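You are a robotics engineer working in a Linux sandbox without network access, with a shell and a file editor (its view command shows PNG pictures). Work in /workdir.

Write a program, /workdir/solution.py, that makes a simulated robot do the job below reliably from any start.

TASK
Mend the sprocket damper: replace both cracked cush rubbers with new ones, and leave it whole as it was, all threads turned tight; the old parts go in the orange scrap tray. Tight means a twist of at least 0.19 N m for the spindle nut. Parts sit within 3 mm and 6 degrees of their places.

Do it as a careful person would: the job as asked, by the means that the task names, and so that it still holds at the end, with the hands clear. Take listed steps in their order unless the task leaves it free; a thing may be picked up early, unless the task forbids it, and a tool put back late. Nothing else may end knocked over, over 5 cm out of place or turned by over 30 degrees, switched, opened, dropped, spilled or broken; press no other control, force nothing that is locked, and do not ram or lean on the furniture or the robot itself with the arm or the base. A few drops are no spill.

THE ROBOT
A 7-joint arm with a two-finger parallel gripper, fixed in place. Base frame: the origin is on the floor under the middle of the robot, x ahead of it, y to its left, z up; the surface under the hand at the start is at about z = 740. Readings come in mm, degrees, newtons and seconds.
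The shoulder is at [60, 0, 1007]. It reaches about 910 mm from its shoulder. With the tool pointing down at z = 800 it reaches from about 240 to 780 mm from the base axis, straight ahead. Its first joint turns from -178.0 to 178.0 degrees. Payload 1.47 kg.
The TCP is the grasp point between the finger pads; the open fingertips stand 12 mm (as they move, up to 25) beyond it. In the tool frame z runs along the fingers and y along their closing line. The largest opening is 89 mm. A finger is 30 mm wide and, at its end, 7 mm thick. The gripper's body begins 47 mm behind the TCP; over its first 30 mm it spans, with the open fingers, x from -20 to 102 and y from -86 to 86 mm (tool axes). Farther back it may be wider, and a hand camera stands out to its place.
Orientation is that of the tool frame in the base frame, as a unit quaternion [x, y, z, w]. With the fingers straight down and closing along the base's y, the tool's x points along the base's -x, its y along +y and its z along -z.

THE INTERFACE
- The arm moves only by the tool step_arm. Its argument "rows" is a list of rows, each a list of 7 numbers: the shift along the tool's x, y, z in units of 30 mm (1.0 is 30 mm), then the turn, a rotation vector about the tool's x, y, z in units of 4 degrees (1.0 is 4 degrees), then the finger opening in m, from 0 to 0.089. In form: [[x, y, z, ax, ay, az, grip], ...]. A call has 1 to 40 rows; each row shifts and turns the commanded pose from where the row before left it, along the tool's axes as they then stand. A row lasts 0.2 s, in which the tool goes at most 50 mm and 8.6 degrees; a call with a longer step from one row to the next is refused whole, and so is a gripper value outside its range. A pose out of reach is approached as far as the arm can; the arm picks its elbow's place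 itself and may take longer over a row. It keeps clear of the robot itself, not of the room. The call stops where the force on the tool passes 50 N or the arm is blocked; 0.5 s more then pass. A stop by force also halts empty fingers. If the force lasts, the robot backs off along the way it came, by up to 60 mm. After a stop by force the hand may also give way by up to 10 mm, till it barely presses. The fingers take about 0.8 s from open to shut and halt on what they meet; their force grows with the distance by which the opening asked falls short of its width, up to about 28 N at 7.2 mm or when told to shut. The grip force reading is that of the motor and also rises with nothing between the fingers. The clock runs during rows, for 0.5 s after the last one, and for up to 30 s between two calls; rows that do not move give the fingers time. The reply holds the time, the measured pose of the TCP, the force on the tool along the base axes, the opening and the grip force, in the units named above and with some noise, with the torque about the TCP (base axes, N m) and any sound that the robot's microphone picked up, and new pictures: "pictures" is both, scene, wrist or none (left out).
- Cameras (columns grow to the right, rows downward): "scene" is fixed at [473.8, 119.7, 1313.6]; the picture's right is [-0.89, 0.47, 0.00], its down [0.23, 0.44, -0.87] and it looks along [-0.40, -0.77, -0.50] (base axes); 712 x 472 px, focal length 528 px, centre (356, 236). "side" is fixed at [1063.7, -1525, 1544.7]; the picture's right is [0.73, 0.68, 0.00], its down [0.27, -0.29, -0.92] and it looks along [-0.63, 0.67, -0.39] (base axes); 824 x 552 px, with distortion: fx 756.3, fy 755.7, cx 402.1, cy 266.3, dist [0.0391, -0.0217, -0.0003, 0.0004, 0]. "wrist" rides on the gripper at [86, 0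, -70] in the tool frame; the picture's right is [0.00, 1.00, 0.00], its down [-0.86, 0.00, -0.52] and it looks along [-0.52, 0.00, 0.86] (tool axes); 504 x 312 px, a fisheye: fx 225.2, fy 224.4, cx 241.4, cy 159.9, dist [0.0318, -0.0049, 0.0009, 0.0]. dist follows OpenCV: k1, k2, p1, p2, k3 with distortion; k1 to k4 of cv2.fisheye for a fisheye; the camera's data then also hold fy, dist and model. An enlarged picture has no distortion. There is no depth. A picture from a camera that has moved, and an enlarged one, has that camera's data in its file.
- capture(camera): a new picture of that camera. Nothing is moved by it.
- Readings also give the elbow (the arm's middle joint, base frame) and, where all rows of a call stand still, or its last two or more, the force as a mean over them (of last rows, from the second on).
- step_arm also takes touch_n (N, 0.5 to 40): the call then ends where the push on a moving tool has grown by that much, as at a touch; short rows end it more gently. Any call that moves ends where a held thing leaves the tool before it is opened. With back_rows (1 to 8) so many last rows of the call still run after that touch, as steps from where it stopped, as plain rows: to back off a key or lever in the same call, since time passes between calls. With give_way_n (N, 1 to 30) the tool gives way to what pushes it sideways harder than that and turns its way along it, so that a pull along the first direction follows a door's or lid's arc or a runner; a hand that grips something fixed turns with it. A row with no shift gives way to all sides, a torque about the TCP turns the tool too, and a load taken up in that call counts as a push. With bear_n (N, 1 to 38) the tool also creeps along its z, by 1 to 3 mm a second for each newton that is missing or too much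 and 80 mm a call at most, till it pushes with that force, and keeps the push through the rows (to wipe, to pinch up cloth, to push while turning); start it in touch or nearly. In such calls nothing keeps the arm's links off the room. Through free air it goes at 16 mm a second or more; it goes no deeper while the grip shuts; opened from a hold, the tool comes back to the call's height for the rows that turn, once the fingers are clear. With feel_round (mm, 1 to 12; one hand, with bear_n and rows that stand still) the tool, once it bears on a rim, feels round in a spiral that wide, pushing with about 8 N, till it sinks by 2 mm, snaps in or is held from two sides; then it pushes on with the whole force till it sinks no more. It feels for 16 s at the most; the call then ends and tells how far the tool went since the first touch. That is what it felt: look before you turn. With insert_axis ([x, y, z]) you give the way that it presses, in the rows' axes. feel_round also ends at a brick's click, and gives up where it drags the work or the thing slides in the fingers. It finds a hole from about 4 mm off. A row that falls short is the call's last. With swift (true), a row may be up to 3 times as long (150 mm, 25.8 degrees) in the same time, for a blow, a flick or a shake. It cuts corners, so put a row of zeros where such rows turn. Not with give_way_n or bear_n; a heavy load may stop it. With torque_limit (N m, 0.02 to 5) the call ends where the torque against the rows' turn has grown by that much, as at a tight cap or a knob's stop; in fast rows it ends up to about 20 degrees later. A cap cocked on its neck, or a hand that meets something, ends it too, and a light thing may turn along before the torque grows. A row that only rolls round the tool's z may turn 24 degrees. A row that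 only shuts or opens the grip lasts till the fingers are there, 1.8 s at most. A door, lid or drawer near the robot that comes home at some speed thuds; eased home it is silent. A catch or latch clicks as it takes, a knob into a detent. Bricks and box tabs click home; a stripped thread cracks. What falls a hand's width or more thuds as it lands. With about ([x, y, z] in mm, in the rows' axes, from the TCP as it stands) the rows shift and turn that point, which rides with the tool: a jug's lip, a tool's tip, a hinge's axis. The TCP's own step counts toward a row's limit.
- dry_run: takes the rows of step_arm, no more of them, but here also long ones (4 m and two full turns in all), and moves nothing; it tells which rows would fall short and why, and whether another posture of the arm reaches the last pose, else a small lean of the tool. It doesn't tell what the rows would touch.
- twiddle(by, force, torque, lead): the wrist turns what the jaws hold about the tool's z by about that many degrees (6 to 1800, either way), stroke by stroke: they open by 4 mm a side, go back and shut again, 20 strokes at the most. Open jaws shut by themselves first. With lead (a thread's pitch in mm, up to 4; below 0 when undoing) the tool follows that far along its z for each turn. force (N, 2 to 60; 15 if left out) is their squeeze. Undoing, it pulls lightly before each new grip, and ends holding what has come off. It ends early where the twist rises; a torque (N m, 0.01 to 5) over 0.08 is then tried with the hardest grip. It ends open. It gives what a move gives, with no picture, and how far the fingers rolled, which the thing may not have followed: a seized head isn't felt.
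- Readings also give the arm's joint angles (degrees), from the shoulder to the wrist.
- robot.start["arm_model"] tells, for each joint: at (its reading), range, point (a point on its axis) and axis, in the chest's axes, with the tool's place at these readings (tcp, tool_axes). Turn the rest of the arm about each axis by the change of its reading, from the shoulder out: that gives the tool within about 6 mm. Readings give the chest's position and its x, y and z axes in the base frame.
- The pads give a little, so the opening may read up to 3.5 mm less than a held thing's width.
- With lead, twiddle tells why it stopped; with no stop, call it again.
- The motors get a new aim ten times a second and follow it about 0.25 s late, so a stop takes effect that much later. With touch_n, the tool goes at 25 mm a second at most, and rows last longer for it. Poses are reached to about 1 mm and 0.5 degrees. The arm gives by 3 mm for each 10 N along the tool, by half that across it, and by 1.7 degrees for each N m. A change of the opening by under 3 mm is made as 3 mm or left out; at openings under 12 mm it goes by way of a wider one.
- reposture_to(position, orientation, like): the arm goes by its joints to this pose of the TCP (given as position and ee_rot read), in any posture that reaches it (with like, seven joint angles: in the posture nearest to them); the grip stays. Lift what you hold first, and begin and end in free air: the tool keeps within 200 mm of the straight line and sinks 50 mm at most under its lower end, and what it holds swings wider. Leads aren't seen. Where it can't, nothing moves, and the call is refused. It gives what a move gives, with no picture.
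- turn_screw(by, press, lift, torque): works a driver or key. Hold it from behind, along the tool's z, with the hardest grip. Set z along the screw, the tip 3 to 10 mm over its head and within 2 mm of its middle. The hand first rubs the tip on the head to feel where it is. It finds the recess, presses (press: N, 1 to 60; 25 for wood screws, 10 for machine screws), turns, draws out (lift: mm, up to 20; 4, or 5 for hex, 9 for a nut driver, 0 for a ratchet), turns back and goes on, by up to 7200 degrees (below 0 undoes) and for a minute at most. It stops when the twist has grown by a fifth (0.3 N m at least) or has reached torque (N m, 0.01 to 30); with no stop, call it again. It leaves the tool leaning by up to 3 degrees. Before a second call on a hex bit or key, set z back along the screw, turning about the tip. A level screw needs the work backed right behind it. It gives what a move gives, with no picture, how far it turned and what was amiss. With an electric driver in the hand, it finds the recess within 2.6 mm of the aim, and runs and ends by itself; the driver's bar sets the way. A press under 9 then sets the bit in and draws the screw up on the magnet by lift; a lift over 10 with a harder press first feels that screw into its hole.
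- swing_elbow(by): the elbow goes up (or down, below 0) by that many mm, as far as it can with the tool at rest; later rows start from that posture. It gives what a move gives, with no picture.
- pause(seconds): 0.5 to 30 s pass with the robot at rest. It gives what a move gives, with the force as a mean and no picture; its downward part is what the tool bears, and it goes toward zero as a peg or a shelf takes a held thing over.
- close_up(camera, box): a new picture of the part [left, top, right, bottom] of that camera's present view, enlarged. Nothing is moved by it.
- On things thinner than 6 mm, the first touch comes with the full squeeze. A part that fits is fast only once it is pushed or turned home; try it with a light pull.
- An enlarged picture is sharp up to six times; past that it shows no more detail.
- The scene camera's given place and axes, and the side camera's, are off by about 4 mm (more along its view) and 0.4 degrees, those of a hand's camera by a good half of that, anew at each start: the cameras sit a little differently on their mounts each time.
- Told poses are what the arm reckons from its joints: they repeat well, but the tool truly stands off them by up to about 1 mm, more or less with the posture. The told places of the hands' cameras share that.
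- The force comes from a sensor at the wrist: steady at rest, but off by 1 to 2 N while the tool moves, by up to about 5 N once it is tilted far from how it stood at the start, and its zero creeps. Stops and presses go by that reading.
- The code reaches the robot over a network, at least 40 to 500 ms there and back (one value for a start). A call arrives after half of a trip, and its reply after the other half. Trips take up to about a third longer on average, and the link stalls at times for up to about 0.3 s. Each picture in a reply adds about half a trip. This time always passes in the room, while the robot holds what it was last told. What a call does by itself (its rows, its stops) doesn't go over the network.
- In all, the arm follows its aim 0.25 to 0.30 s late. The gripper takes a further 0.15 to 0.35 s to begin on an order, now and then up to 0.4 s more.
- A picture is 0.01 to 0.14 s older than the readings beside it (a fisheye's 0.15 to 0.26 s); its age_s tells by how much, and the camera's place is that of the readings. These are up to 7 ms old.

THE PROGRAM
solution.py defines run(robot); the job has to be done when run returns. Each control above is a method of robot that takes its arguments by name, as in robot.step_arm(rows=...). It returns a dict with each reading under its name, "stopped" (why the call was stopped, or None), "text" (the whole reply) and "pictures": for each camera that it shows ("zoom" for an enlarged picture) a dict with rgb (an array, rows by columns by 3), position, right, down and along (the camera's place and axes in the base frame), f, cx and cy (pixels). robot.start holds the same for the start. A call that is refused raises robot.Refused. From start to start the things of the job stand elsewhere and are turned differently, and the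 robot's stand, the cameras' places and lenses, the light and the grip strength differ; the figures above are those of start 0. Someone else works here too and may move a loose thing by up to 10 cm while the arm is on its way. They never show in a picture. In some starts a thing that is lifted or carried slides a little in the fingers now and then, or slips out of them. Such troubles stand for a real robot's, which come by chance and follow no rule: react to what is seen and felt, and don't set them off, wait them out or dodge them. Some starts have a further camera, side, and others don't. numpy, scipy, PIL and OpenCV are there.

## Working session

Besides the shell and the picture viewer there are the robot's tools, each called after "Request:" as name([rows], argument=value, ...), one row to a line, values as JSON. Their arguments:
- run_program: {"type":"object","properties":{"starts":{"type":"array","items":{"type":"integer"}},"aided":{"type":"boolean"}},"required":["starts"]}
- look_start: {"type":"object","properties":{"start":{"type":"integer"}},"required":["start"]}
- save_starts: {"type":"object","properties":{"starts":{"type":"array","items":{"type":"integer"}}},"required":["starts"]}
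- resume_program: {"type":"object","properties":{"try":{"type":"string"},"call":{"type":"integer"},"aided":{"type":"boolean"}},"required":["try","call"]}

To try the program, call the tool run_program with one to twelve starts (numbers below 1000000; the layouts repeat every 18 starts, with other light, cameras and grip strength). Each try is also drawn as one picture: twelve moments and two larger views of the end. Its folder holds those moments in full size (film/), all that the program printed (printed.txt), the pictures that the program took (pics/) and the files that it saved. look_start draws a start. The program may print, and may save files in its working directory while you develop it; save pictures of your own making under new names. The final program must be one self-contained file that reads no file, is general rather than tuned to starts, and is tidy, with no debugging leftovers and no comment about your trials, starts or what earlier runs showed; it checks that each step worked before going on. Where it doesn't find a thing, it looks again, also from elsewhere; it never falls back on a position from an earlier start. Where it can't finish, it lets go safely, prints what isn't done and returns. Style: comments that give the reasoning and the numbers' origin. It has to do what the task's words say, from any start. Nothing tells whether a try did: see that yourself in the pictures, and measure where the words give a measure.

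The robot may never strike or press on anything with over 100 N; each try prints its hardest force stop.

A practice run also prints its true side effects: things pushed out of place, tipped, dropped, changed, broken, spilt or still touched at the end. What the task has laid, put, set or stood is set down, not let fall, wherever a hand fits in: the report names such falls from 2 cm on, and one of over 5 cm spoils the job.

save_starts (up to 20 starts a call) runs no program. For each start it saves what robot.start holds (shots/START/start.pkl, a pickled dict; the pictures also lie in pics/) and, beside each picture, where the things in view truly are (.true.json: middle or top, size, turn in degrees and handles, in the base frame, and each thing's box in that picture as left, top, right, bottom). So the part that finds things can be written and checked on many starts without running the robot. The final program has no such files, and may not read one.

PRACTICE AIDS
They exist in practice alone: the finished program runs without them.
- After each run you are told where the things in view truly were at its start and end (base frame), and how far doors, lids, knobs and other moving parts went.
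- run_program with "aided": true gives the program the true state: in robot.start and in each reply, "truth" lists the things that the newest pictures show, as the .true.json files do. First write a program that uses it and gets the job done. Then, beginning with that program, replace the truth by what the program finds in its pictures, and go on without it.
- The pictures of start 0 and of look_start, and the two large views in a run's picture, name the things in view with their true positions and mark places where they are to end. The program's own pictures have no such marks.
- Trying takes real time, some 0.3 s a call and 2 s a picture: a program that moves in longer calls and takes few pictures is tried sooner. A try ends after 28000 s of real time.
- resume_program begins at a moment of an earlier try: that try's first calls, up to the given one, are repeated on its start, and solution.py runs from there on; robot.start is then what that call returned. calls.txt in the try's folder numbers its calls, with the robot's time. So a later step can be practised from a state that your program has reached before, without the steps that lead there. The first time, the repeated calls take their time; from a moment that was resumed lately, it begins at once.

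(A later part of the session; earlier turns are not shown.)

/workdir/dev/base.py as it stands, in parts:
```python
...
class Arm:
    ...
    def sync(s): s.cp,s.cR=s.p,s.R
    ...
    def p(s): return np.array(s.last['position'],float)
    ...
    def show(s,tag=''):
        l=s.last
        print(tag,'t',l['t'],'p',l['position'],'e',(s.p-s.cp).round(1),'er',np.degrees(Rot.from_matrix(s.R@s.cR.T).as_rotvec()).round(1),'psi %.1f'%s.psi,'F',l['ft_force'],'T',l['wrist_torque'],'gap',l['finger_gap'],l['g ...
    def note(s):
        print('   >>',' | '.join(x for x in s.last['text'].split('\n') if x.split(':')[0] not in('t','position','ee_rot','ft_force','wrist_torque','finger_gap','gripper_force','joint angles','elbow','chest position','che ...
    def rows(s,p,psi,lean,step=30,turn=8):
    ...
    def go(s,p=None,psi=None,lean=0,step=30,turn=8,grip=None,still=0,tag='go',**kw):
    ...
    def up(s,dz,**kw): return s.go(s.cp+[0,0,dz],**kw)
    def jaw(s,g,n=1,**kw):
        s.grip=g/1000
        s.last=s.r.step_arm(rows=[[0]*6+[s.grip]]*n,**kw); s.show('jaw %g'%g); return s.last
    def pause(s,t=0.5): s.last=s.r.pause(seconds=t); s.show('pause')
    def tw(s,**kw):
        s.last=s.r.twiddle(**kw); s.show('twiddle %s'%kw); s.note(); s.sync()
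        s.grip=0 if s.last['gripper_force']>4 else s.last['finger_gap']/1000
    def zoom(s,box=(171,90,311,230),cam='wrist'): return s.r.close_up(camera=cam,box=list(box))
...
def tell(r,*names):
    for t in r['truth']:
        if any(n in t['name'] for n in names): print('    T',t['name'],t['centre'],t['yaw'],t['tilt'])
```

View /workdir/pics/m1.png

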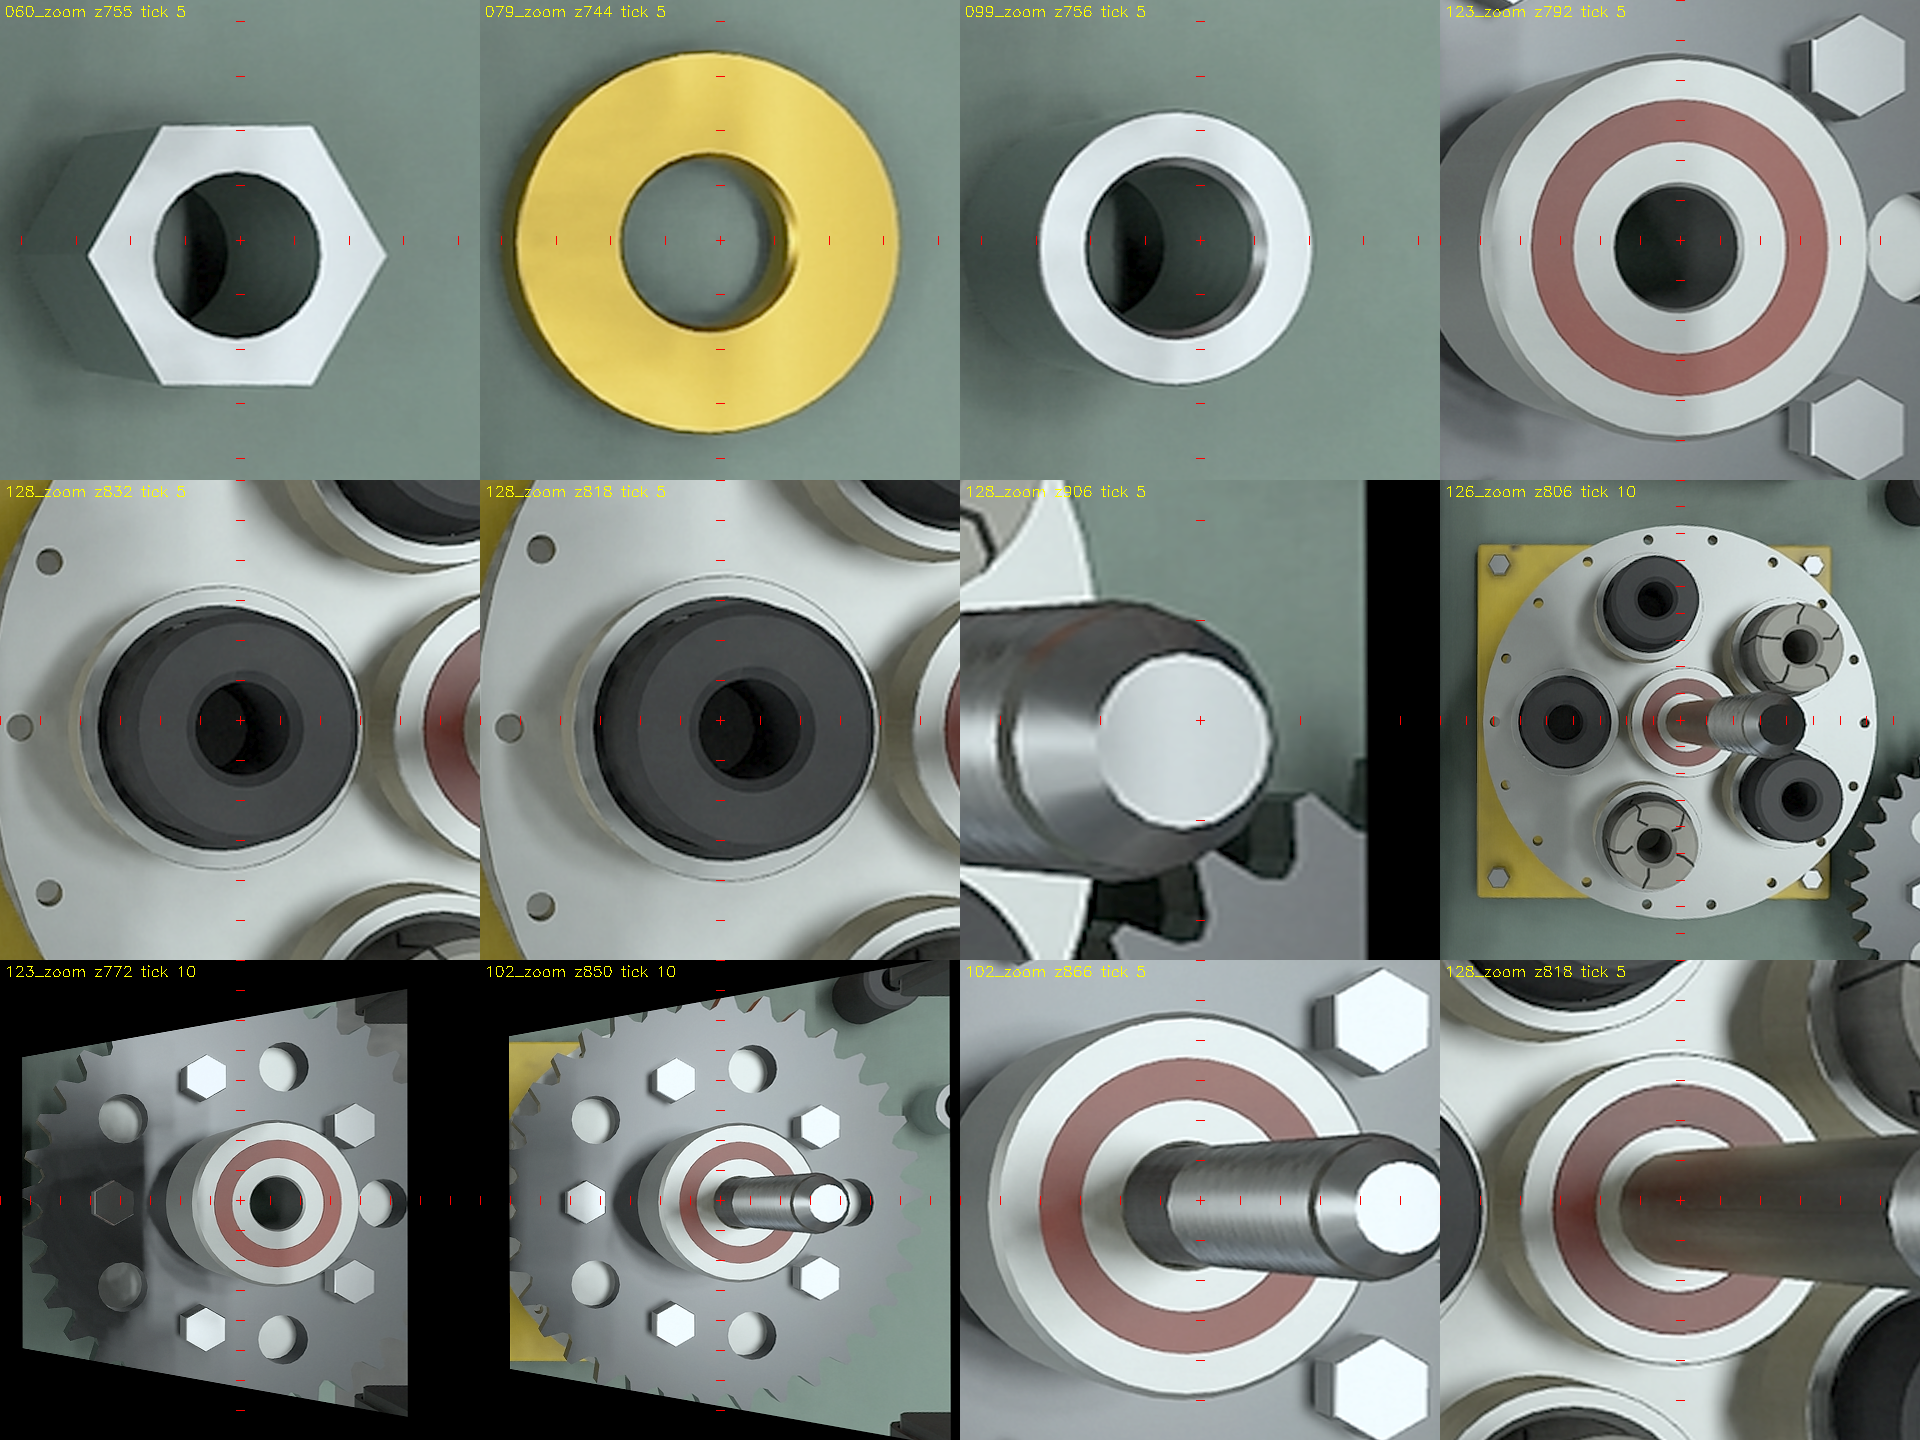

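```bash
cd /workdir && cat > dev/e6.py <<'E'
def run(robot):
    a=Arm(robot)
    H=np.array([65.1,-579.9])
    def T(*n): tell(robot.capture(camera='wrist'),*n)
    def cup(ang): return H+44*np.array([np.cos(np.radians(ang)),np.sin(np.radians(ang))])
    def bear(n,k=10,**kw):
        a.last=robot.step_arm(rows=[[0]*6+[a.grip]]*k,bear_n=n,**kw); a.sync(); a.show('bear %g'%n); a.note()
    def held():
        if a.last['finger_gap']<5: raise RuntimeError('lost')
    c=cup(-108)
    bear(20,5); bear(30,5); bear(38,10); T('black')
    a.jaw(40); a.go([*c,870],step=10); a.jaw(0); a.go([*c,850],step=2,touch_n=3,tag='touch'); bear(38,10); a.go([*c,960],step=15); T('black')
    ang,src=36,(205,-296); c=cup(ang)
    a.go([*src,960],180,grip=50); a.go([*src,830]); a.go([*src,778.8],step=8); a.jaw(0)
    a.go([*src,960]); held(); a.go([*c,960],ang); a.go([*c,870],step=15); held()
    a.go([*c,835],step=1.5,touch_n=8,tag='touch'); T('black')
    a.jaw(40); a.go([*c,880],step=10); a.jaw(0); a.go([*c,850],step=2,touch_n=3,tag='touch'); bear(15,5); bear(25,5); bear(38,10); a.go([*c,960],step=15); T('black')
    C=np.array([222,-655.])
    a.go([*C,960],180,grip=70); a.go([*C,830]); a.go([*C,799.5],step=5); a.jaw(0); a.go([*C,983],step=15); a.go([*H,983]); held()
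    a.go([*H,950],step=5); a.go([*H,865],step=2,touch_n=15,tag='touch'); a.pause(); T('carrier')
    bear(15,5); T('carrier'); a.jaw(70); a.go([*H,960]); T('carrier')
    for nm,src,zg,op,zt in (('spacer',(235,-530.5),767.8,40,893.8),('washer',(245,-430.5),765,50,907)):
        a.go([*src,960],grip=op); a.go([*src,800]); a.go([*src,zg],step=5); a.jaw(0); a.go([*src,960],step=10); held()
        a.go([*H,960]); a.go([*H,936],step=5); a.go([*H,zt-6],step=2,touch_n=8,tag='touch'); a.pause(); T(nm)
        if a.p[2]>zt+3: bear(8,10,feel_round=3); T(nm); a.go([*a.cp[:2],zt-6],step=2,touch_n=8,tag='touch')
        a.jaw(op); a.go([*H,960]); T(nm)
    src=(235,-380.5)
    a.go([*src,960],grip=40); a.go([*src,800]); a.go([*src,768],step=5); a.jaw(0); a.go([*src,960],step=10); held()
    a.go([*H,960]); a.go([*H,940],step=5); a.go([*H,910],step=1,touch_n=8,tag='touch'); a.pause(); T('nut'); a.zoom()
E
cat dev/base.py dev/e6.py > solution.py
```

```text
(no output)
```

Request:
resume_program(try="008_start0", call=169, aided=true)

```text
start 0: the program crashed; ended at 416 s after 6 calls; force stops 0; side effects: none; picture: runs/009_start0/film.png
truly, at the start (base frame, mm): black cush rubber middle [193.0, -469.0, 753.0], turned -89.0 degrees; black cush rubber middle [100.0, -606.0, 819.0], turned 90.0 degrees; black cush rubber middle [205.0, -296.0, 753.0], turned -70.0 degrees; black cush rubber middle [51.0, -538.0, 819.0], turned 90.0 degrees; sprocket carrier middle [65.0, -580.0, 840.0], turned 90.0 degrees; wheel spacer middle [65.0, -580.0, 874.0], turned 90.0 degrees; spindle washer middle [65.0, -580.0, 884.0], turned 90.0 degrees; spindle nut middle [65.0, -580.0, 893.0], turned 90.0 degrees; cracked cush rubber middle [51.0, -622.0, 819.0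], turned 90.0 degrees; cracked cush rubber middle [100.0, -554.0, 819.0], turned 90.0 degrees; w scrap top [89.0, -394.0, 744.0], turned 86.0 degrees; orange scrap tray middle [89.0, -394.0, 755.0], turned 86.0 degrees; sprocket damper leaflet middle [-136.0, -497.0, 873.0], turned 90.0 degrees
truly, at the end (base frame, mm): black cush rubber middle [21.0, -580.0, 819.0], turned 90.0 degrees; black cush rubber middle [52.0, -620.0, 824.0], turned -19.0 degrees; black cush rubber middle [100.0, -606.0, 819.0], turned 90.0 degrees; black cush rubber middle [205.0, -296.0, 753.0], turned -70.0 degrees; black cush rubber middle [51.0, -538.0, 819.0], turned 90.0 degrees; sprocket carrier middle [222.0, -655.0, 766.0], turned 90.0 degrees; wheel spacer middle [235.0, -531.0, 748.0], turned 90.0 degrees; spindle washer middle [245.0, -431.0, 742.0], turned 90.0 degrees; spindle nut middle [235.0, -380.0, 747.0], turned 91.0 degrees; cracked cush rubber middle [89.0, -422.0, 757.0], turned 18.0 degrees; cracked cush rubber middle [88.0, -372.0, 757.0], turned -126.0 degrees; w scrap top [89.0, -394.0, 744.0], turned 86.0 degrees; sprocket damper leaflet middle [-136.0, -497.0, 873.0], turned 90.0 degrees; orange scrap tray middle [89.0, -394.0, 755.0], turned 86.0 degrees; engine leaflet middle [-367.0, -750.0, 873.0], turned -90.0 degrees
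bear 20 t 408.1 p [51.7, -622.3, 854.1] e [0. 0. 0.] er [0. 0. 0.] psi -108.3 F [0.7, 12.8, 20.3] T [0.19, 0.04, -0.03] gap 26.8 27.1 q7 15.5 stop 
   >> mean force: [0.42, 10.36, 16.4] | joints allow a turn about the tool's z of: [180.0, -210.0]
bear 30 t 409.7 p [51.8, -622.1, 844.9] e [0. 0. 0.] er [0. 0. 0.] psi -108.3 F [0.7, 17.4, 24.7] T [0.36, -0.08, -0.01] gap 26.4 27.5 q7 15.3 stop 
   >> mean force: [1.25, 17.0, 23.32] | joints allow a turn about the tool's z of: [180.0, -210.0]
bear 38 t 412.2 p [51.3, -623.4, 842.8] e [0. 0. 0.] er [0. 0. 0.] psi -108.3 F [1.0, 20.1, 38.2] T [0.66, -0.07, -0.02] gap 26.8 28.3 q7 15.1 stop 
   >> mean force: [1.06, 19.12, 35.54] | joints allow a turn about the tool's z of: [180.0, -220.0]
    T black cush rubber [21.0, -580.0, 819.0] 90.0 0
    T black cush rubber [52.0, -620.0, 824.0] -18.0 16
    T black cush rubber [100.0, -606.0, 819.0] 90.0 0
    T black cush rubber [205.0, -296.0, 753.0] -70.0 0
    T black cush rubber [51.0, -538.0, 819.0] 90.0 0
jaw 40 t 414.6 p [51.3, -623.4, 842.8] e [0. 0. 0.] er [ 0.2 -0.   0.1] psi -108.2 F [0.0, 0.1, 0.7] T [-0.02, -0.01, 0.01] gap 39.6 0.0 q7 15.1 stop 
go t 415.8 p [51.6, -621.0, 844.9] e [  0.1   0.7 -25.1] er [0.3 0.1 0.5] psi -107.8 F [-0.3, -0.1, 0.8] T [0.0, -0.07, 0.0] gap 39.6 0.0 q7 14.6 stop 
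   >> joints allow a turn about the tool's z of: [180.0, -210.0]
Traceback (most recent call last):
  File "solution.py", line 82, in run
    a.jaw(40); a.go([*c,870],step=10); a.jaw(0); a.go([*c,850],step=2,touch_n=3,tag='touch'); bear(38,10); a.go([*c,960],step=15); T('black')
               ~~~~^^^^^^^^^^^^^^^^^^
  File "solution.py", line 56, in go
    if np.linalg.norm(s.p-s.cp)>12 or abs(wrap(s.psi-s.cpsi))>4: s.note(); raise RuntimeError('off course')
                                                                           ^^^^^^^^^^^^^^^^^^^^^^^^^^^^^^^^
RuntimeError: off course
```

```bash
cd /workdir && cat > dev/pr.sh <<'E'
R=${1:-$(ls -d runs/* | tail -1)}; cat $R/printed.txt | sed 's/ er \[[^]]*\]//; s/ stop $//; s/ T \[[^]]*\]//; s/joints allow a turn about the tool.s z of: //' | cut -c1-220; tail -2 $R/calls.txt; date
E
bash dev/pr.sh | grep -v -E "^go|rubber \[(21|100.0, -606|51.0, -538|205)"
```

```text
bear 20 t 408.1 p [51.7, -622.3, 854.1] e [0. 0. 0.] psi -108.3 F [0.7, 12.8, 20.3] gap 26.8 27.1 q7 15.5
   >> mean force: [0.42, 10.36, 16.4] | [180.0, -210.0]
bear 30 t 409.7 p [51.8, -622.1, 844.9] e [0. 0. 0.] psi -108.3 F [0.7, 17.4, 24.7] gap 26.4 27.5 q7 15.3
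   >> mean force: [1.25, 17.0, 23.32] | [180.0, -210.0]
bear 38 t 412.2 p [51.3, -623.4, 842.8] e [0. 0. 0.] psi -108.3 F [1.0, 20.1, 38.2] gap 26.8 28.3 q7 15.1
   >> mean force: [1.06, 19.12, 35.54] | [180.0, -220.0]
    T black cush rubber [52.0, -620.0, 824.0] -18.0 16
jaw 40 t 414.6 p [51.3, -623.4, 842.8] e [0. 0. 0.] psi -108.2 F [0.0, 0.1, 0.7] gap 39.6 0.0 q7 15.1
   >> [180.0, -210.0]
Traceback (most recent call last):
  File "solution.py", line 82, in run
    a.jaw(40); a.go([*c,870],step=10); a.jaw(0); a.go([*c,850],step=2,touch_n=3,tag='touch'); bear(38,10); a.go([*c,960],step=15); T('black')
               ~~~~^^^^^^^^^^^^^^^^^^
  File "solution.py", line 56, in go
    if np.linalg.norm(s.p-s.cp)>12 or abs(wrap(s.psi-s.cpsi))>4: s.note(); raise RuntimeError('off course')
                                                                           ^^^^^^^^^^^^^^^^^^^^^^^^^^^^^^^^
RuntimeError: off course
174 414.6 s step_arm
175 415.8 s step_arm
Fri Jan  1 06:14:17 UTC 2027
```

```bash
cd /workdir && cat > dev/e7.py <<'E'
def run(robot):
    a=Arm(robot)
    H=np.array([65.1,-579.9])
    def T(*n): tell(robot.capture(camera='wrist'),*n)
    def cup(ang): return H+44*np.array([np.cos(np.radians(ang)),np.sin(np.radians(ang))])
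    def raw(tag,rows,**kw):
        a.last=robot.step_arm(rows=rows,**kw); a.show(tag); a.note()
    Z=lambda k=1,dz=0:[[0,0,-dz/30,0,0,0,a.grip]]*k
    c=cup(-108)
    raw('bear 4',Z(5),bear_n=4); raw('still',Z(2)); raw('up 3',Z(1,3))
    raw('feel',Z(10),bear_n=15,feel_round=3); T('black'); raw('still',Z(2)); 
    a.jaw(40); a.note(); raw('up 30',Z(3,10)); a.sync(); T('black')
    a.go([*c,880],step=10); a.go([*c,880]); a.jaw(0); a.go([*c,850],step=2,touch_n=3,tag='touch')
    raw('bear 15',Z(5),bear_n=15); raw('bear 25',Z(5),bear_n=25); raw('bear 38',Z(10),bear_n=38); T('black'); raw('still',Z(2)); a.pause(); raw('up 10',Z(1,10)); raw('up 10',Z(1,10)); raw('up 10',Z(1,10)); raw('up 10',Z(1,10))
    a.sync(); a.go([*c,850],step=2,touch_n=3,tag='touch'); a.note()
    raw('down 5',Z(2,-2.5)); raw('down 5',Z(2,-2.5));raw('down 2',Z(2,-1)); raw('up 20',Z(2,10))
    a.sync(); a.go([*c,830],step=2,touch_n=38,tag='touch 38'); a.note(); raw('up 20',Z(2,10))
E
cat dev/base.py dev/e7.py > solution.py
```

```text
(no output)
```

Request:
resume_program(try="008_start0", call=169, aided=true)

```text
start 0: the program ran to its end; ended at 449 s after 30 calls; force stops 0; side effects: none; picture: runs/010_start0/film.png
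truly, at the start (base frame, mm): black cush rubber middle [193.0, -469.0, 753.0], turned -89.0 degrees; black cush rubber middle [100.0, -606.0, 819.0], turned 90.0 degrees; black cush rubber middle [205.0, -296.0, 753.0], turned -70.0 degrees; black cush rubber middle [51.0, -538.0, 819.0], turned 90.0 degrees; sprocket carrier middle [65.0, -580.0, 840.0], turned 90.0 degrees; wheel spacer middle [65.0, -580.0, 874.0], turned 90.0 degrees; spindle washer middle [65.0, -580.0, 884.0], turned 90.0 degrees; spindle nut middle [65.0, -580.0, 893.0], turned 90.0 degrees; cracked cush rubber middle [51.0, -622.0, 819.0], turned 90.0 degrees; cracked cush rubber middle [100.0, -554.0, 819.0], turned 90.0 degrees; w scrap top [89.0, -394.0, 744.0], turned 86.0 degrees; orange scrap tray middle [89.0, -394.0, 755.0], turned 86.0 degrees; sprocket damper leaflet middle [-136.0, -497.0, 873.0], turned 90.0 degrees
truly, at the end (base frame, mm): black cush rubber middle [21.0, -580.0, 819.0], turned 90.0 degrees; black cush rubber middle [51.0, -622.0, 819.0], turned -17.0 degrees; black cush rubber middle [100.0, -606.0, 819.0], turned 90.0 degrees; black cush rubber middle [205.0, -296.0, 753.0], turned -70.0 degrees; black cush rubber middle [51.0, -538.0, 819.0], turned 90.0 degrees; sprocket carrier middle [222.0, -655.0, 766.0], turned 90.0 degrees; wheel spacer middle [235.0, -531.0, 748.0], turned 90.0 degrees; spindle washer middle [245.0, -431.0, 742.0], turned 90.0 degrees; spindle nut middle [235.0, -380.0, 747.0], turned 91.0 degrees; cracked cush rubber middle [89.0, -422.0, 757.0], turned 18.0 degrees; cracked cush rubber middle [88.0, -372.0, 757.0], turned -126.0 degrees; w scrap top [89.0, -394.0, 744.0], turned 86.0 degrees; sprocket damper leaflet middle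 [-136.0, -497.0, 873.0], turned 90.0 degrees; orange scrap tray middle [89.0, -394.0, 755.0], turned 86.0 degrees; engine leaflet middle [-367.0, -750.0, 873.0], turned -90.0 degrees
 [-0.6, 3.6, 11.5] T [0.19, -0.08, 0.0] gap 0.0 22.0 q7 14.5 stop 
   >> joints allow a turn about the tool's z of: [180.0, -210.0]
up 10 t 436.4 p [51.2, -621.5, 856.9] e [-0.3  0.2  0. ] er [-0.1 -0.1 -0. ] psi -108.4 F [-0.2, 0.0, 0.8] T [-0.02, -0.04, -0.01] gap 0.0 22.9 q7 14.6 stop 
   >> joints allow a turn about the tool's z of: [180.0, -210.0]
up 10 t 437.2 p [51.2, -620.8, 866.9] e [-0.3  0.9 10. ] er [-0.  -0.2 -0. ] psi -108.4 F [-0.2, 0.2, 0.4] T [-0.04, -0.05, 0.0] gap 0.0 22.8 q7 14.6 stop 
   >> joints allow a turn about the tool's z of: [180.0, -210.0]
touch t 439.4 p [51.6, -622.1, 856.1] e [ 0.2 -0.7  0. ] er [-0.  -0.2  0. ] psi -108.4 F [-0.2, -0.1, 1.1] T [-0.02, -0.03, 0.01] gap 0.0 22.8 q7 14.5 stop stopped in row 8: the force on the tool 
   >> joints allow a turn about the tool's z of: [180.0, -210.0] | stopped in row 8: the force on the tool changed by as much as was asked; the commanded pose now lies on the row's line, as far along as the tool got
down 5 t 440.4 p [51.6, -622.0, 856.0] e [ 0.2 -0.6 -0.1] er [-0.  -0.2  0. ] psi -108.4 F [-0.1, 3.8, 8.2] T [0.14, -0.06, 0.0] gap 0.0 21.6 q7 14.5 stop 
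   >> joints allow a turn about the tool's z of: [180.0, -210.0]
down 5 t 441.4 p [51.6, -622.0, 856.0] e [ 0.2 -0.6 -0.1] er [-0.  -0.2  0. ] psi -108.4 F [0.1, 8.3, 15.6] T [0.28, -0.06, 0.0] gap 0.0 22.5 q7 14.5 stop 
   >> joints allow a turn about the tool's z of: [180.0, -210.0]
down 2 t 442.4 p [51.7, -622.0, 855.6] e [ 0.3 -0.6 -0.5] er [-0.  -0.2  0. ] psi -108.4 F [0.1, 9.8, 18.3] T [0.32, -0.04, 0.01] gap 0.0 21.9 q7 14.5 stop 
   >> joints allow a turn about the tool's z of: [180.0, -210.0]
up 20 t 443.3 p [51.2, -622.5, 863.5] e [-0.2 -1.1  7.4] er [0. 0. 0.] psi -108.4 F [-0.2, 0.4, 0.5] T [-0.07, -0.05, 0.01] gap 0.0 22.2 q7 14.5 stop 
   >> joints allow a turn about the tool's z of: [180.0, -210.0]
touch 38 t 447.5 p [51.6, -622.9, 855.4] e [ 0.3 -0.6 -0. ] er [0.2 0.3 0. ] psi -108.4 F [-0.1, 2.6, 5.6] T [0.05, -0.06, 0.0] gap 0.0 22.2 q7 14.5 stop stopped in row 17: the force on the tool
   >> joints allow a turn about the tool's z of: [180.0, -210.0] | stopped in row 17: the force on the tool changed by as much as was asked; the commanded pose now lies on the row's line, as far along as the tool got
up 20 t 448.5 p [51.9, -622.6, 872.9] e [ 0.6 -0.3 17.5] er [0.2 0.3 0. ] psi -108.4 F [-0.1, -0.1, 0.6] T [0.01, -0.03, 0.0] gap 0.0 23.0 q7 14.5 stop 
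   >> joints allow a turn about the tool's z of: [180.0, -210.0]
```

```bash
cd /workdir && cat runs/010_start0/printed.txt | sed "s/ er \[[^]]*\]//; s/ stop $//; s/joints allow a turn about the tool.s z of: \[[^]]*\]//" | grep -v -E "^   >> $|rubber \[(21|100.0, -606|51.0, -538|205)" | cut -c1-400 | head -50
```

```text
bear 4 t 408.1 p [51.5, -622.4, 854.2] e [ 0.   0.  -0.1] psi -108.2 F [0.0, 1.7, 4.2] T [0.0, -0.02, 0.01] gap 26.8 27.7 q7 15.4
   >> mean force: [-0.06, 1.52, 3.54] | 
still t 409.1 p [51.5, -622.4, 854.2] e [ 0.   0.  -0.1] psi -108.2 F [-0.1, 1.7, 4.3] T [0.0, -0.03, 0.01] gap 26.8 27.9 q7 15.4
   >> mean force: [-0.04, 1.7, 4.22] | 
up 3 t 409.9 p [51.5, -622.4, 854.2] e [ 0.   0.  -0.1] psi -108.2 F [-0.1, -0.8, -0.8] T [-0.07, -0.02, 0.0] gap 26.8 28.4 q7 15.4
feel t 416.0 p [52.5, -622.3, 845.7] e [ 1.   0.1 -8.6] psi -108.4 F [0.2, -0.1, 0.0] T [-0.02, 0.0, -0.02] gap 26.8 27.7 q7 15.5 stop stopped in row 10: it sank and bears aga
   >> mean force: [0.09, 1.99, 8.79] |  | the tool went since the first touch: [0.8, 0.1, -8.3] | stopped in row 10: it sank and bears again, or is held from two sides; the commanded pose is now the measured one
    T black cush rubber [52.0, -622.0, 820.0] -17.0 1
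still t 417.1 p [52.5, -622.3, 845.7] e [ 1.   0.1 -8.6] psi -108.4 F [-0.1, 0.3, 0.4] T [-0.06, -0.11, 0.0] gap 26.8 27.9 q7 15.5
   >> mean force: [0.01, 0.33, 0.44] | 
jaw 40 t 418.5 p [52.5, -622.3, 845.7] e [ 1.   0.1 -8.6] psi -108.4 F [-0.2, 0.3, 0.8] T [-0.05, -0.04, 0.01] gap 39.6 0.1 q7 15.5
   >> mean force: [-0.13, 0.27, 0.67] | 
up 30 t 419.7 p [52.9, -622.6, 875.5] e [ 1.4 -0.2 21.2] psi -108.4 F [0.0, 0.3, 0.5] T [-0.06, -0.02, 0.0] gap 39.6 0.0 q7 15.6
    T black cush rubber [52.0, -622.0, 820.0] -17.0 1
go t 420.5 p [51.9, -621.7, 880.4] e [0.4 0.  0.4] psi -108.4 F [-0.1, 0.2, 0.5] T [-0.04, -0.04, 0.0] gap 39.6 0.0 q7 15.2
go t 421.3 p [51.8, -621.7, 880.3] e [0.3 0.  0.3] psi -108.4 F [-0.2, 0.0, 0.6] T [-0.02, -0.04, 0.0] gap 39.6 0.0 q7 15.2
jaw 0 t 422.7 p [51.8, -621.7, 880.3] e [0.3 0.  0.3] psi -108.4 F [-0.2, 0.1, 0.6] T [-0.03, -0.04, 0.0] gap 0.0 23.0 q7 15.2
touch t 426.0 p [51.0, -621.8, 856.9] e [-0.5 -0.1  0. ] psi -108.4 F [0.0, 0.4, 1.2] T [-0.03, -0.02, 0.01] gap 0.0 22.9 q7 14.9 stop stopped in row 14: the force on the tool
bear 15 t 427.6 p [50.7, -622.0, 856.2] e [-0.8 -0.3 -0.7] psi -108.4 F [0.0, 7.7, 14.9] T [0.28, -0.07, 0.02] gap 0.0 21.8 q7 14.7
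   >> mean force: [0.0, 6.35, 12.03] | 
bear 25 t 429.2 p [50.6, -622.2, 854.3] e [-0.9 -0.5 -2.6] psi -108.4 F [0.0, 11.0, 25.0] T [0.49, -0.08, -0.01] gap 0.0 22.0 q7 14.7
   >> mean force: [-0.31, 10.41, 22.11] | 
bear 38 t 431.8 p [50.6, -622.2, 852.8] e [-0.9 -0.5 -4.1] psi -108.4 F [0.4, 20.1, 39.2] T [0.72, -0.04, -0.01] gap 0.0 21.7 q7 14.7
   >> mean force: [-0.14, 18.74, 36.13] | 
    T black cush rubber [51.0, -622.0, 817.0] -17.0 0
still t 432.9 p [50.6, -622.2, 852.8] e [-0.9 -0.5 -4.1] psi -108.4 F [0.1, 19.2, 37.8] T [0.72, -0.08, -0.01] gap 0.0 22.3 q7 14.7
   >> mean force: [0.3, 19.7, 38.41] | 
pause t 433.9 p [50.6, -622.3, 852.8] e [-0.9 -0.6 -4.1] psi -108.4 F [0.3, 19.4, 38.4] T [0.72, -0.05, 0.02] gap 0.0 22.1 q7 14.7
up 10 t 434.7 p [50.5, -622.7, 854.4] e [-1.  -1.  -2.5] psi -108.4 F [-0.8, 9.0, 24.8] T [0.48, -0.1, 0.02] gap 0.0 21.9 q7 14.5
up 10 t 435.5 p [50.5, -622.8, 854.5] e [-1.  -1.1 -2.4] psi -108.4 F [-0.6, 3.6, 11.5] T [0.19, -0.08, 0.0] gap 0.0 22.0 q7 14.5
up 10 t 436.4 p [51.2, -621.5, 856.9] e [-0.3  0.2  0. ] psi -108.4 F [-0.2, 0.0, 0.8] T [-0.02, -0.04, -0.01] gap 0.0 22.9 q7 14.6
up 10 t 437.2 p [51.2, -620.8, 866.9] e [-0.3  0.9 10. ] psi -108.4 F [-0.2, 0.2, 0.4] T [-0.04, -0.05, 0.0] gap 0.0 22.8 q7 14.6
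touch t 439.4 p [51.6, -622.1, 856.1] e [ 0.2 -0.7  0. ] psi -108.4 F [-0.2, -0.1, 1.1] T [-0.02, -0.03, 0.01] gap 0.0 22.8 q7 14.5 stop stopped in row 8: the force on the tool 
   >>  | stopped in row 8: the force on the tool changed by as much as was asked; the commanded pose now lies on the row's line, as far along as the tool got
down 5 t 440.4 p [51.6, -622.0, 856.0] e [ 0.2 -0.6 -0.1] psi -108.4 F [-0.1, 3.8, 8.2] T [0.14, -0.06, 0.0] gap 0.0 21.6 q7 14.5
down 5 t 441.4 p [51.6, -622.0, 856.0] e [ 0.2 -0.6 -0.1] psi -108.4 F [0.1, 8.3, 15.6] T [0.28, -0.06, 0.0] gap 0.0 22.5 q7 14.5
down 2 t 442.4 p [51.7, -622.0, 855.6] e [ 0.3 -0.6 -0.5] psi -108.4 F [0.1, 9.8, 18.3] T [0.32, -0.04, 0.01] gap 0.0 21.9 q7 14.5
up 20 t 443.3 p [51.2, -622.5, 863.5] e [-0.2 -1.1  7.4] psi -108.4 F [-0.2, 0.4, 0.5] T [-0.07, -0.05, 0.01] gap 0.0 22.2 q7 14.5
touch 38 t 447.5 p [51.6, -622.9, 855.4] e [ 0.3 -0.6 -0. ] psi -108.4 F [-0.1, 2.6, 5.6] T [0.05, -0.06, 0.0] gap 0.0 22.2 q7 14.5 stop stopped in row 17: the force on the tool
   >>  | stopped in row 17: the force on the tool changed by as much as was asked; the commanded pose now lies on the row's line, as far along as the tool got
up 20 t 448.5 p [51.9, -622.6, 872.9] e [ 0.6 -0.3 17.5] psi -108.4 F [-0.1, -0.1, 0.6] T [0.01, -0.03, 0.0] gap 0.0 23.0 q7 14.5
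```

```bash
cd /workdir && tail -1 runs/010_start0/calls.txt; cat > dev/e8.py <<'E'
def run(robot):
    a=Arm(robot)
    H=np.array([65.1,-579.9])
    def T(*n): tell(robot.capture(camera='wrist'),*n)
    def cup(ang): return H+44*np.array([np.cos(np.radians(ang)),np.sin(np.radians(ang))])
    def feel(n,r=3):
        a.last=robot.step_arm(rows=[[0]*6+[a.grip]]*10,bear_n=n,feel_round=r); a.sync(); a.show('feel %g'%n); a.note()
    def held():
        if a.last['finger_gap']<5: raise RuntimeError('lost')
    def press(n):
        for k in range(8):
            F=np.array(a.last['ft_force']); dz=min(6,(n-F[2])*0.55)
            if F[2]>n-2: break
            a.cp=a.cp+0; p=a.cp+[F[0]*0.25,F[1]*0.25,-dz]
            a.last=robot.step_arm(rows=a.rows(p,a.cpsi,0,step=3)); a.cp=p; a.show('press')
    ang,src=36,(205,-296); c=cup(ang)
    a.up(80)
    a.go([*src,960],180,grip=50); a.go([*src,830]); a.go([*src,778.8],step=8); a.jaw(0)
    a.go([*src,960]); held(); a.go([*c,960],ang); a.go([*c,870],step=15); held()
    a.go([*c,858],step=4); feel(15); T('black')
    a.jaw(40); a.go([*c,880],step=10); a.jaw(0); a.go([*c,850],step=2,touch_n=3,tag='touch'); press(38); a.go([*c,960],step=15); T('black')
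    C=np.array([222,-655.])
    a.go([*C,960],180,grip=70); a.go([*C,830]); a.go([*C,799.5],step=5); a.jaw(0); a.go([*C,983],step=15); a.go([*H,983]); held()
    a.go([*H,955],step=5); a.go([*H,948],step=5); feel(10); T('carrier')
    if a.p[2]>877: feel(15); T('carrier')
    a.jaw(70); a.go([*H,960]); T('carrier')
    for nm,src,zg,op,zt in (('spacer',(235,-530.5),767.8,40,893.8),('washer',(245,-430.5),765,50,907)):
        a.go([*src,960],grip=op); a.go([*src,800]); a.go([*src,zg],step=5); a.jaw(0); a.go([*src,960],step=10); held()
        a.go([*H,960]); a.go([*H,936],step=5); feel(6); T(nm)
        a.jaw(op); a.go([*H,960]); T(nm)
    src=(235,-380.5)
    a.go([*src,960],grip=40); a.go([*src,800]); a.go([*src,768],step=5); a.jaw(0); a.go([*src,960],step=10); held()
    a.go([*H,960]); a.go([*H,938],step=5); feel(8); T('nut'); a.zoom()
E
cat dev/base.py dev/e8.py > solution.py
```

```text
199 448.5 s step_arm
```

Request:
resume_program(try="010_start0", call=199, aided=true)

```text
start 0: the program ran to its end; ended at 604 s after 71 calls; force stops 0; side effects: w spindle nut is still touched; picture: runs/011_start0/film.png
truly, at the start (base frame, mm): black cush rubber middle [193.0, -469.0, 753.0], turned -89.0 degrees; black cush rubber middle [100.0, -606.0, 819.0], turned 90.0 degrees; black cush rubber middle [205.0, -296.0, 753.0], turned -70.0 degrees; black cush rubber middle [51.0, -538.0, 819.0], turned 90.0 degrees; sprocket carrier middle [65.0, -580.0, 840.0], turned 90.0 degrees; wheel spacer middle [65.0, -580.0, 874.0], turned 90.0 degrees; spindle washer middle [65.0, -580.0, 884.0], turned 90.0 degrees; spindle nut middle [65.0, -580.0, 893.0], turned 90.0 degrees; cracked cush rubber middle [51.0, -622.0, 819.0], turned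 90.0 degrees; cracked cush rubber middle [100.0, -554.0, 819.0], turned 90.0 degrees; w scrap top [89.0, -394.0, 744.0], turned 86.0 degrees; orange scrap tray middle [89.0, -394.0, 755.0], turned 86.0 degrees; sprocket damper leaflet middle [-136.0, -497.0, 873.0], turned 90.0 degrees
truly, at the end (base frame, mm): black cush rubber middle [51.0, -622.0, 819.0], turned -17.0 degrees; black cush rubber middle [100.0, -606.0, 819.0], turned 90.0 degrees; black cush rubber middle [100.0, -555.0, 819.0], turned 140.0 degrees; black cush rubber middle [51.0, -538.0, 819.0], turned 90.0 degrees; sprocket carrier middle [65.0, -580.0, 840.0], turned 90.0 degrees; wheel spacer middle [65.0, -580.0, 874.0], turned 90.0 degrees; spindle washer middle [65.0, -580.0, 884.0], turned 90.0 degrees; spindle nut middle [65.0, -580.0, 902.0], turned 89.0 degrees; cracked cush rubber middle [89.0, -422.0, 757.0], turned 18.0 degrees; cracked cush rubber middle [88.0, -372.0, 757.0], turned -126.0 degrees; w scrap top [89.0, -394.0, 744.0], turned 86.0 degrees; sprocket damper leaflet middle [-136.0, -497.0, 873.0], turned 90.0 degrees; orange scrap tray middle [89.0, -394.0, 755.0], turned 86.0 degrees
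0.1] er [-0.1  0.  -0. ] psi 179.9 F [0.3, 0.6, 0.8] T [-0.09, 0.02, 0.0] gap 36.0 28.3 q7 74.3 stop 
go t 563.3 p [65.3, -579.8, 936.5] e [0.2 0.1 0.5] er [-0.2  0.1 -0. ] psi 179.9 F [0.1, 0.2, 0.5] T [-0.04, -0.01, 0.01] gap 36.0 27.8 q7 73.6 stop 
feel 6 t 567.5 p [65.0, -579.9, 906.2] e [0. 0. 0.] er [0. 0. 0.] psi 179.9 F [0.5, 0.7, 1.7] T [-0.05, 0.02, 0.01] gap 36.0 27.9 q7 72.6 stop stopped in row 10: it sank and bears aga
   >> mean force: [0.29, 0.96, 2.53] | joints allow a turn about the tool's z of: [120.0, -270.0] | the tool went since the first touch: [-0.5, -0.1, -20.8] | stopped in row 10: it sank and bears again, or is held from two sides; the commanded pose is now the measured one
    T spindle washer [65.0, -580.0, 884.0] 90.0 0
jaw 50 t 569.0 p [65.0, -579.9, 906.2] e [0. 0. 0.] er [0. 0. 0.] psi 179.9 F [0.4, 0.4, 1.1] T [-0.07, 0.04, 0.0] gap 49.6 0.0 q7 72.6 stop 
go t 570.0 p [65.7, -579.8, 959.4] e [ 0.6  0.1 -0.6] er [0. 0. 0.] psi 179.9 F [0.5, 0.1, 1.1] T [-0.01, 0.03, 0.0] gap 49.6 0.0 q7 74.5 stop 
    T spindle washer [65.0, -580.0, 884.0] 90.0 0
go t 572.5 p [234.6, -380.6, 960.0] e [-0.4 -0.1  0. ] er [-0.2  0.2  0. ] psi 179.9 F [-0.2, 0.4, 1.0] T [-0.05, -0.07, 0.01] gap 39.6 0.1 q7 125.0 stop 
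go t 574.4 p [234.4, -380.9, 799.0] e [-0.6 -0.4 -1. ] er [0.  0.1 0. ] psi 179.9 F [0.1, 0.2, 1.2] T [-0.05, -0.01, 0.01] gap 39.6 0.0 q7 102.8 stop 
go t 576.4 p [234.9, -380.4, 767.1] e [-0.1  0.1 -0.9] er [0.  0.1 0. ] psi 179.9 F [0.0, 0.4, 1.0] T [-0.06, -0.02, 0.0] gap 39.6 0.0 q7 96.6 stop 
jaw 0 t 577.8 p [234.9, -380.4, 767.0] e [-0.1  0.1 -1. ] er [0.  0.1 0. ] psi 179.9 F [0.1, 0.3, 1.2] T [-0.06, -0.01, 0.0] gap 24.0 28.2 q7 96.6 stop 
go t 582.4 p [234.8, -380.8, 960.0] e [-0.2 -0.3  0. ] er [-0.1  0.1  0.1] psi -180.0 F [0.2, 0.2, 0.7] T [-0.02, 0.0, -0.01] gap 24.0 27.7 q7 125.5 stop 
go t 584.7 p [65.7, -580.3, 958.9] e [ 0.6 -0.4 -1.1] er [0.  0.  0.1] psi 180.0 F [0.3, 0.2, 1.0] T [-0.03, 0.02, 0.0] gap 24.0 27.7 q7 73.4 stop 
go t 586.3 p [65.4, -580.2, 937.4] e [ 0.3 -0.3 -0.6] er [0. 0. 0.] psi 179.9 F [0.4, 0.2, 0.8] T [-0.05, 0.04, 0.01] gap 24.0 27.8 q7 72.8 stop 
feel 8 t 604.3 p [64.8, -578.9, 920.7] e [0. 0. 0.] er [0. 0. 0.] psi 179.4 F [4.1, -4.5, 9.9] T [-0.11, 0.04, 0.02] gap 24.0 28.5 q7 72.7 stop 
   >> mean force: [-0.59, -0.63, 7.84] | joints allow a turn about the tool's z of: [120.0, -260.0] | the tool went since the first touch: [0.0, 0.4, -1.3]
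    T spindle nut [65.0, -580.0, 902.0] 89.0 0
```

```bash
cd /workdir && bash dev/pr.sh | grep -v -E "^go|^jaw|rubber \[(21|100.0, -606|51.0, -538|205)"
```

```text
feel 15 t 479.8 p [100.1, -554.3, 847.0] e [0. 0. 0.] psi 35.1 F [-0.3, 0.2, 1.1] gap 25.6 27.8 q7 -127.6 stop stopped in row 10: it sank and bears aga
   >> mean force: [-1.08, 0.11, 8.83] | [330.0, -50.0] | the tool went since the first touch: [0.0, 0.6, -5.6] | stopped in row 10: it sank and bears again, or is held from two sides; the commanded pose is now the measur
    T black cush rubber [51.0, -622.0, 819.0] -17.0 0
    T black cush rubber [101.0, -554.0, 822.0] 140.0 0
touch t 487.1 p [100.5, -554.5, 859.4] e [-0.2 -0.5  0. ] psi 35.2 F [0.0, 0.6, 1.4] gap 0.0 22.5 q7 -127.5 stop stopped in row 12: the force on the tool
press t 488.3 p [100.5, -554.6, 859.3] e [-0.2 -0.7  5.9] psi 35.2 F [-0.3, 5.2, 10.9] gap 0.0 21.6 q7 -127.7
press t 489.5 p [100.2, -554.5, 858.6] e [-0.4 -1.9 11.2] psi 35.2 F [-0.7, 5.6, 18.3] gap 0.0 22.2 q7 -127.7
press t 490.6 p [100.0, -554.7, 855.2] e [-0.4 -3.5 13.8] psi 35.2 F [-1.2, 5.2, 21.1] gap 0.0 22.1 q7 -127.8
press t 491.9 p [99.9, -554.4, 853.9] e [-0.2 -4.5 18.5] psi 35.2 F [-0.7, 6.2, 29.0] gap 0.0 22.7 q7 -128.0
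press t 492.8 p [99.9, -554.3, 853.2] e [-0.1 -6.  22.8] psi 35.2 F [-0.2, 7.7, 34.8] gap 0.0 22.2 q7 -128.1
press t 493.6 p [99.9, -554.2, 852.9] e [-0.  -7.8 24.2] psi 35.2 F [-0.3, 4.5, 35.7] gap 0.0 22.4 q7 -128.2
press t 494.4 p [99.9, -554.1, 852.8] e [ 0.1 -8.8 25.4] psi 35.2 F [-0.9, 3.3, 36.9] gap 0.0 23.1 q7 -128.3
    T black cush rubber [51.0, -622.0, 819.0] -17.0 0
    T black cush rubber [100.0, -555.0, 819.0] 140.0 0
feel 10 t 522.3 p [64.5, -579.1, 871.7] e [0. 0. 0.] psi 179.9 F [-0.4, -1.2, -4.2] gap 50.0 27.7 q7 70.6 stop stopped in row 10: it sank and bears aga
   >> mean force: [-0.01, 0.63, -3.61] | [120.0, -270.0] | the tool went since the first touch: [-0.2, 1.2, -70.5] | stopped in row 10: it sank and bears again, or is held from two sides; the commanded pose is now the me
    T sprocket carrier [65.0, -580.0, 840.0] 90.0 0
    T sprocket carrier [65.0, -580.0, 840.0] 90.0 0
feel 6 t 544.9 p [65.3, -579.8, 893.4] e [0. 0. 0.] psi 179.9 F [0.3, 0.7, 1.3] gap 26.0 28.2 q7 72.2 stop stopped in row 10: it sank and bears aga
   >> mean force: [0.21, 0.89, 1.82] | [120.0, -270.0] | the tool went since the first touch: [-0.1, 0.3, -36.7] | stopped in row 10: it sank and bears again, or is held from two sides; the commanded pose is now the meas
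    T wheel spacer [65.0, -580.0, 874.0] 90.0 0
    T wheel spacer [65.0, -580.0, 874.0] 90.0 0
feel 6 t 567.5 p [65.0, -579.9, 906.2] e [0. 0. 0.] psi 179.9 F [0.5, 0.7, 1.7] gap 36.0 27.9 q7 72.6 stop stopped in row 10: it sank and bears aga
   >> mean force: [0.29, 0.96, 2.53] | [120.0, -270.0] | the tool went since the first touch: [-0.5, -0.1, -20.8] | stopped in row 10: it sank and bears again, or is held from two sides; the commanded pose is now the mea
    T spindle washer [65.0, -580.0, 884.0] 90.0 0
    T spindle washer [65.0, -580.0, 884.0] 90.0 0
feel 8 t 604.3 p [64.8, -578.9, 920.7] e [0. 0. 0.] psi 179.4 F [4.1, -4.5, 9.9] gap 24.0 28.5 q7 72.7
   >> mean force: [-0.59, -0.63, 7.84] | [120.0, -260.0] | the tool went since the first touch: [0.0, 0.4, -1.3]
    T spindle nut [65.0, -580.0, 902.0] 89.0 0
269 604.4 s capture
270 604.4 s close_up
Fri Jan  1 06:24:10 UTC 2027
```

```bash
cd /workdir && cat > dev/e9.py <<'E'
def run(robot):
    a=Arm(robot)
    def T(*n): tell(robot.capture(camera='wrist'),*n)
    for k in range(5):
        a.tw(by=720,lead=1.5,torque=0.28); T('nut','washer'); a.zoom()
        if a.last['stopped']: break
    print(a.last['text'])
E
cat dev/base.py dev/e9.py > solution.py
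```

```text
(no output)
```

Request:
resume_program(try="011_start0", call=268, aided=true)

```text
start 0: the program ran to its end; ended at 693 s after 3 calls; force stops 2, the hardest at 54 N; side effects: none; picture: runs/012_start0/film.png
truly, at the start (base frame, mm): black cush rubber middle [193.0, -469.0, 753.0], turned -89.0 degrees; black cush rubber middle [100.0, -606.0, 819.0], turned 90.0 degrees; black cush rubber middle [205.0, -296.0, 753.0], turned -70.0 degrees; black cush rubber middle [51.0, -538.0, 819.0], turned 90.0 degrees; sprocket carrier middle [65.0, -580.0, 840.0], turned 90.0 degrees; wheel spacer middle [65.0, -580.0, 874.0], turned 90.0 degrees; spindle washer middle [65.0, -580.0, 884.0], turned 90.0 degrees; spindle nut middle [65.0, -580.0, 893.0], turned 90.0 degrees; cracked cush rubber middle [51.0, -622.0, 819.0], turned 90.0 degrees; cracked cush rubber middle [100.0, -554.0, 819.0], turned 90.0 degrees; w scrap top [89.0, -394.0, 744.0], turned 86.0 degrees; orange scrap tray middle [89.0, -394.0, 755.0], turned 86.0 degrees; sprocket damper leaflet middle [-136.0, -497.0, 873.0], turned 90.0 degrees
truly, at the end (base frame, mm): black cush rubber middle [21.0, -580.0, 819.0], turned 90.0 degrees; black cush rubber middle [51.0, -622.0, 819.0], turned -17.0 degrees; black cush rubber middle [100.0, -606.0, 819.0], turned 90.0 degrees; black cush rubber middle [100.0, -554.0, 819.0], turned 145.0 degrees; black cush rubber middle [51.0, -538.0, 819.0], turned 90.0 degrees; sprocket carrier middle [-11.0, -526.0, 803.0], turned 109.0 degrees; wheel spacer middle [235.0, -531.0, 748.0], turned 90.0 degrees; spindle washer middle [246.0, -425.0, 742.0], turned 90.0 degrees; spindle nut middle [85.0, -639.0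, 818.0], turned -33.0 degrees; cracked cush rubber middle [89.0, -422.0, 757.0], turned 18.0 degrees; cracked cush rubber middle [88.0, -372.0, 757.0], turned -126.0 degrees; w scrap top [89.0, -394.0, 744.0], turned 86.0 degrees; orange scrap tray middle [89.0, -394.0, 755.0], turned 86.0 degrees; sprocket damper leaflet middle [-152.0, -498.0, 873.0], turned 87.0 degrees
twiddle {'by': 720, 'lead': 1.5, 'torque': 0.28} t 693.3 p [130.0, -579.6, 871.1] e [46.3 32.9  2.8] er [ 3.5 -4.4 83.3] psi -91.0 F [-0.1, 0.4, 1.2] T [-0.09, -0.04, 0.0] gap 0.0 20.3 q7 -12.9 stop the grip shut on nothing
   >> mean force: [-0.1, 0.37, 1.24] | stops so far: 2, the hardest at 54 N | fingers rolled: 100.0 | strokes: 2 | stopped: the grip shut on nothing
    T spindle washer [246.0, -425.0, 742.0] 90.0 0
    T spindle nut [85.0, -639.0, 818.0] -33.0 90
t: 693.3
position: [130.0, -579.6, 871.1]
ee_rot: [-0.7, 0.713, 0.039, 0.005]
ft_force: [-0.1, 0.4, 1.2]
mean force: [-0.1, 0.37, 1.24]
wrist_torque: [-0.09, -0.04, 0.0]
finger_gap: 0.0
gripper_force: 20.3
joint angles: [-40.9, 44.4, -56.4, 89.6, 35.3, 70.3, -12.9]
elbow: [201.9, -181.0, 1196.0]
chest position: [0.1, 0.1, 1007.2]
chest axes: [[1.0, 0.0, 0.0], [0.0, 1.0, 0.0], [0.0, 0.0, 1.0]]
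stops so far: 2, the hardest at 54 N
fingers rolled: 100.0
strokes: 2
stopped: the grip shut on nothing
```

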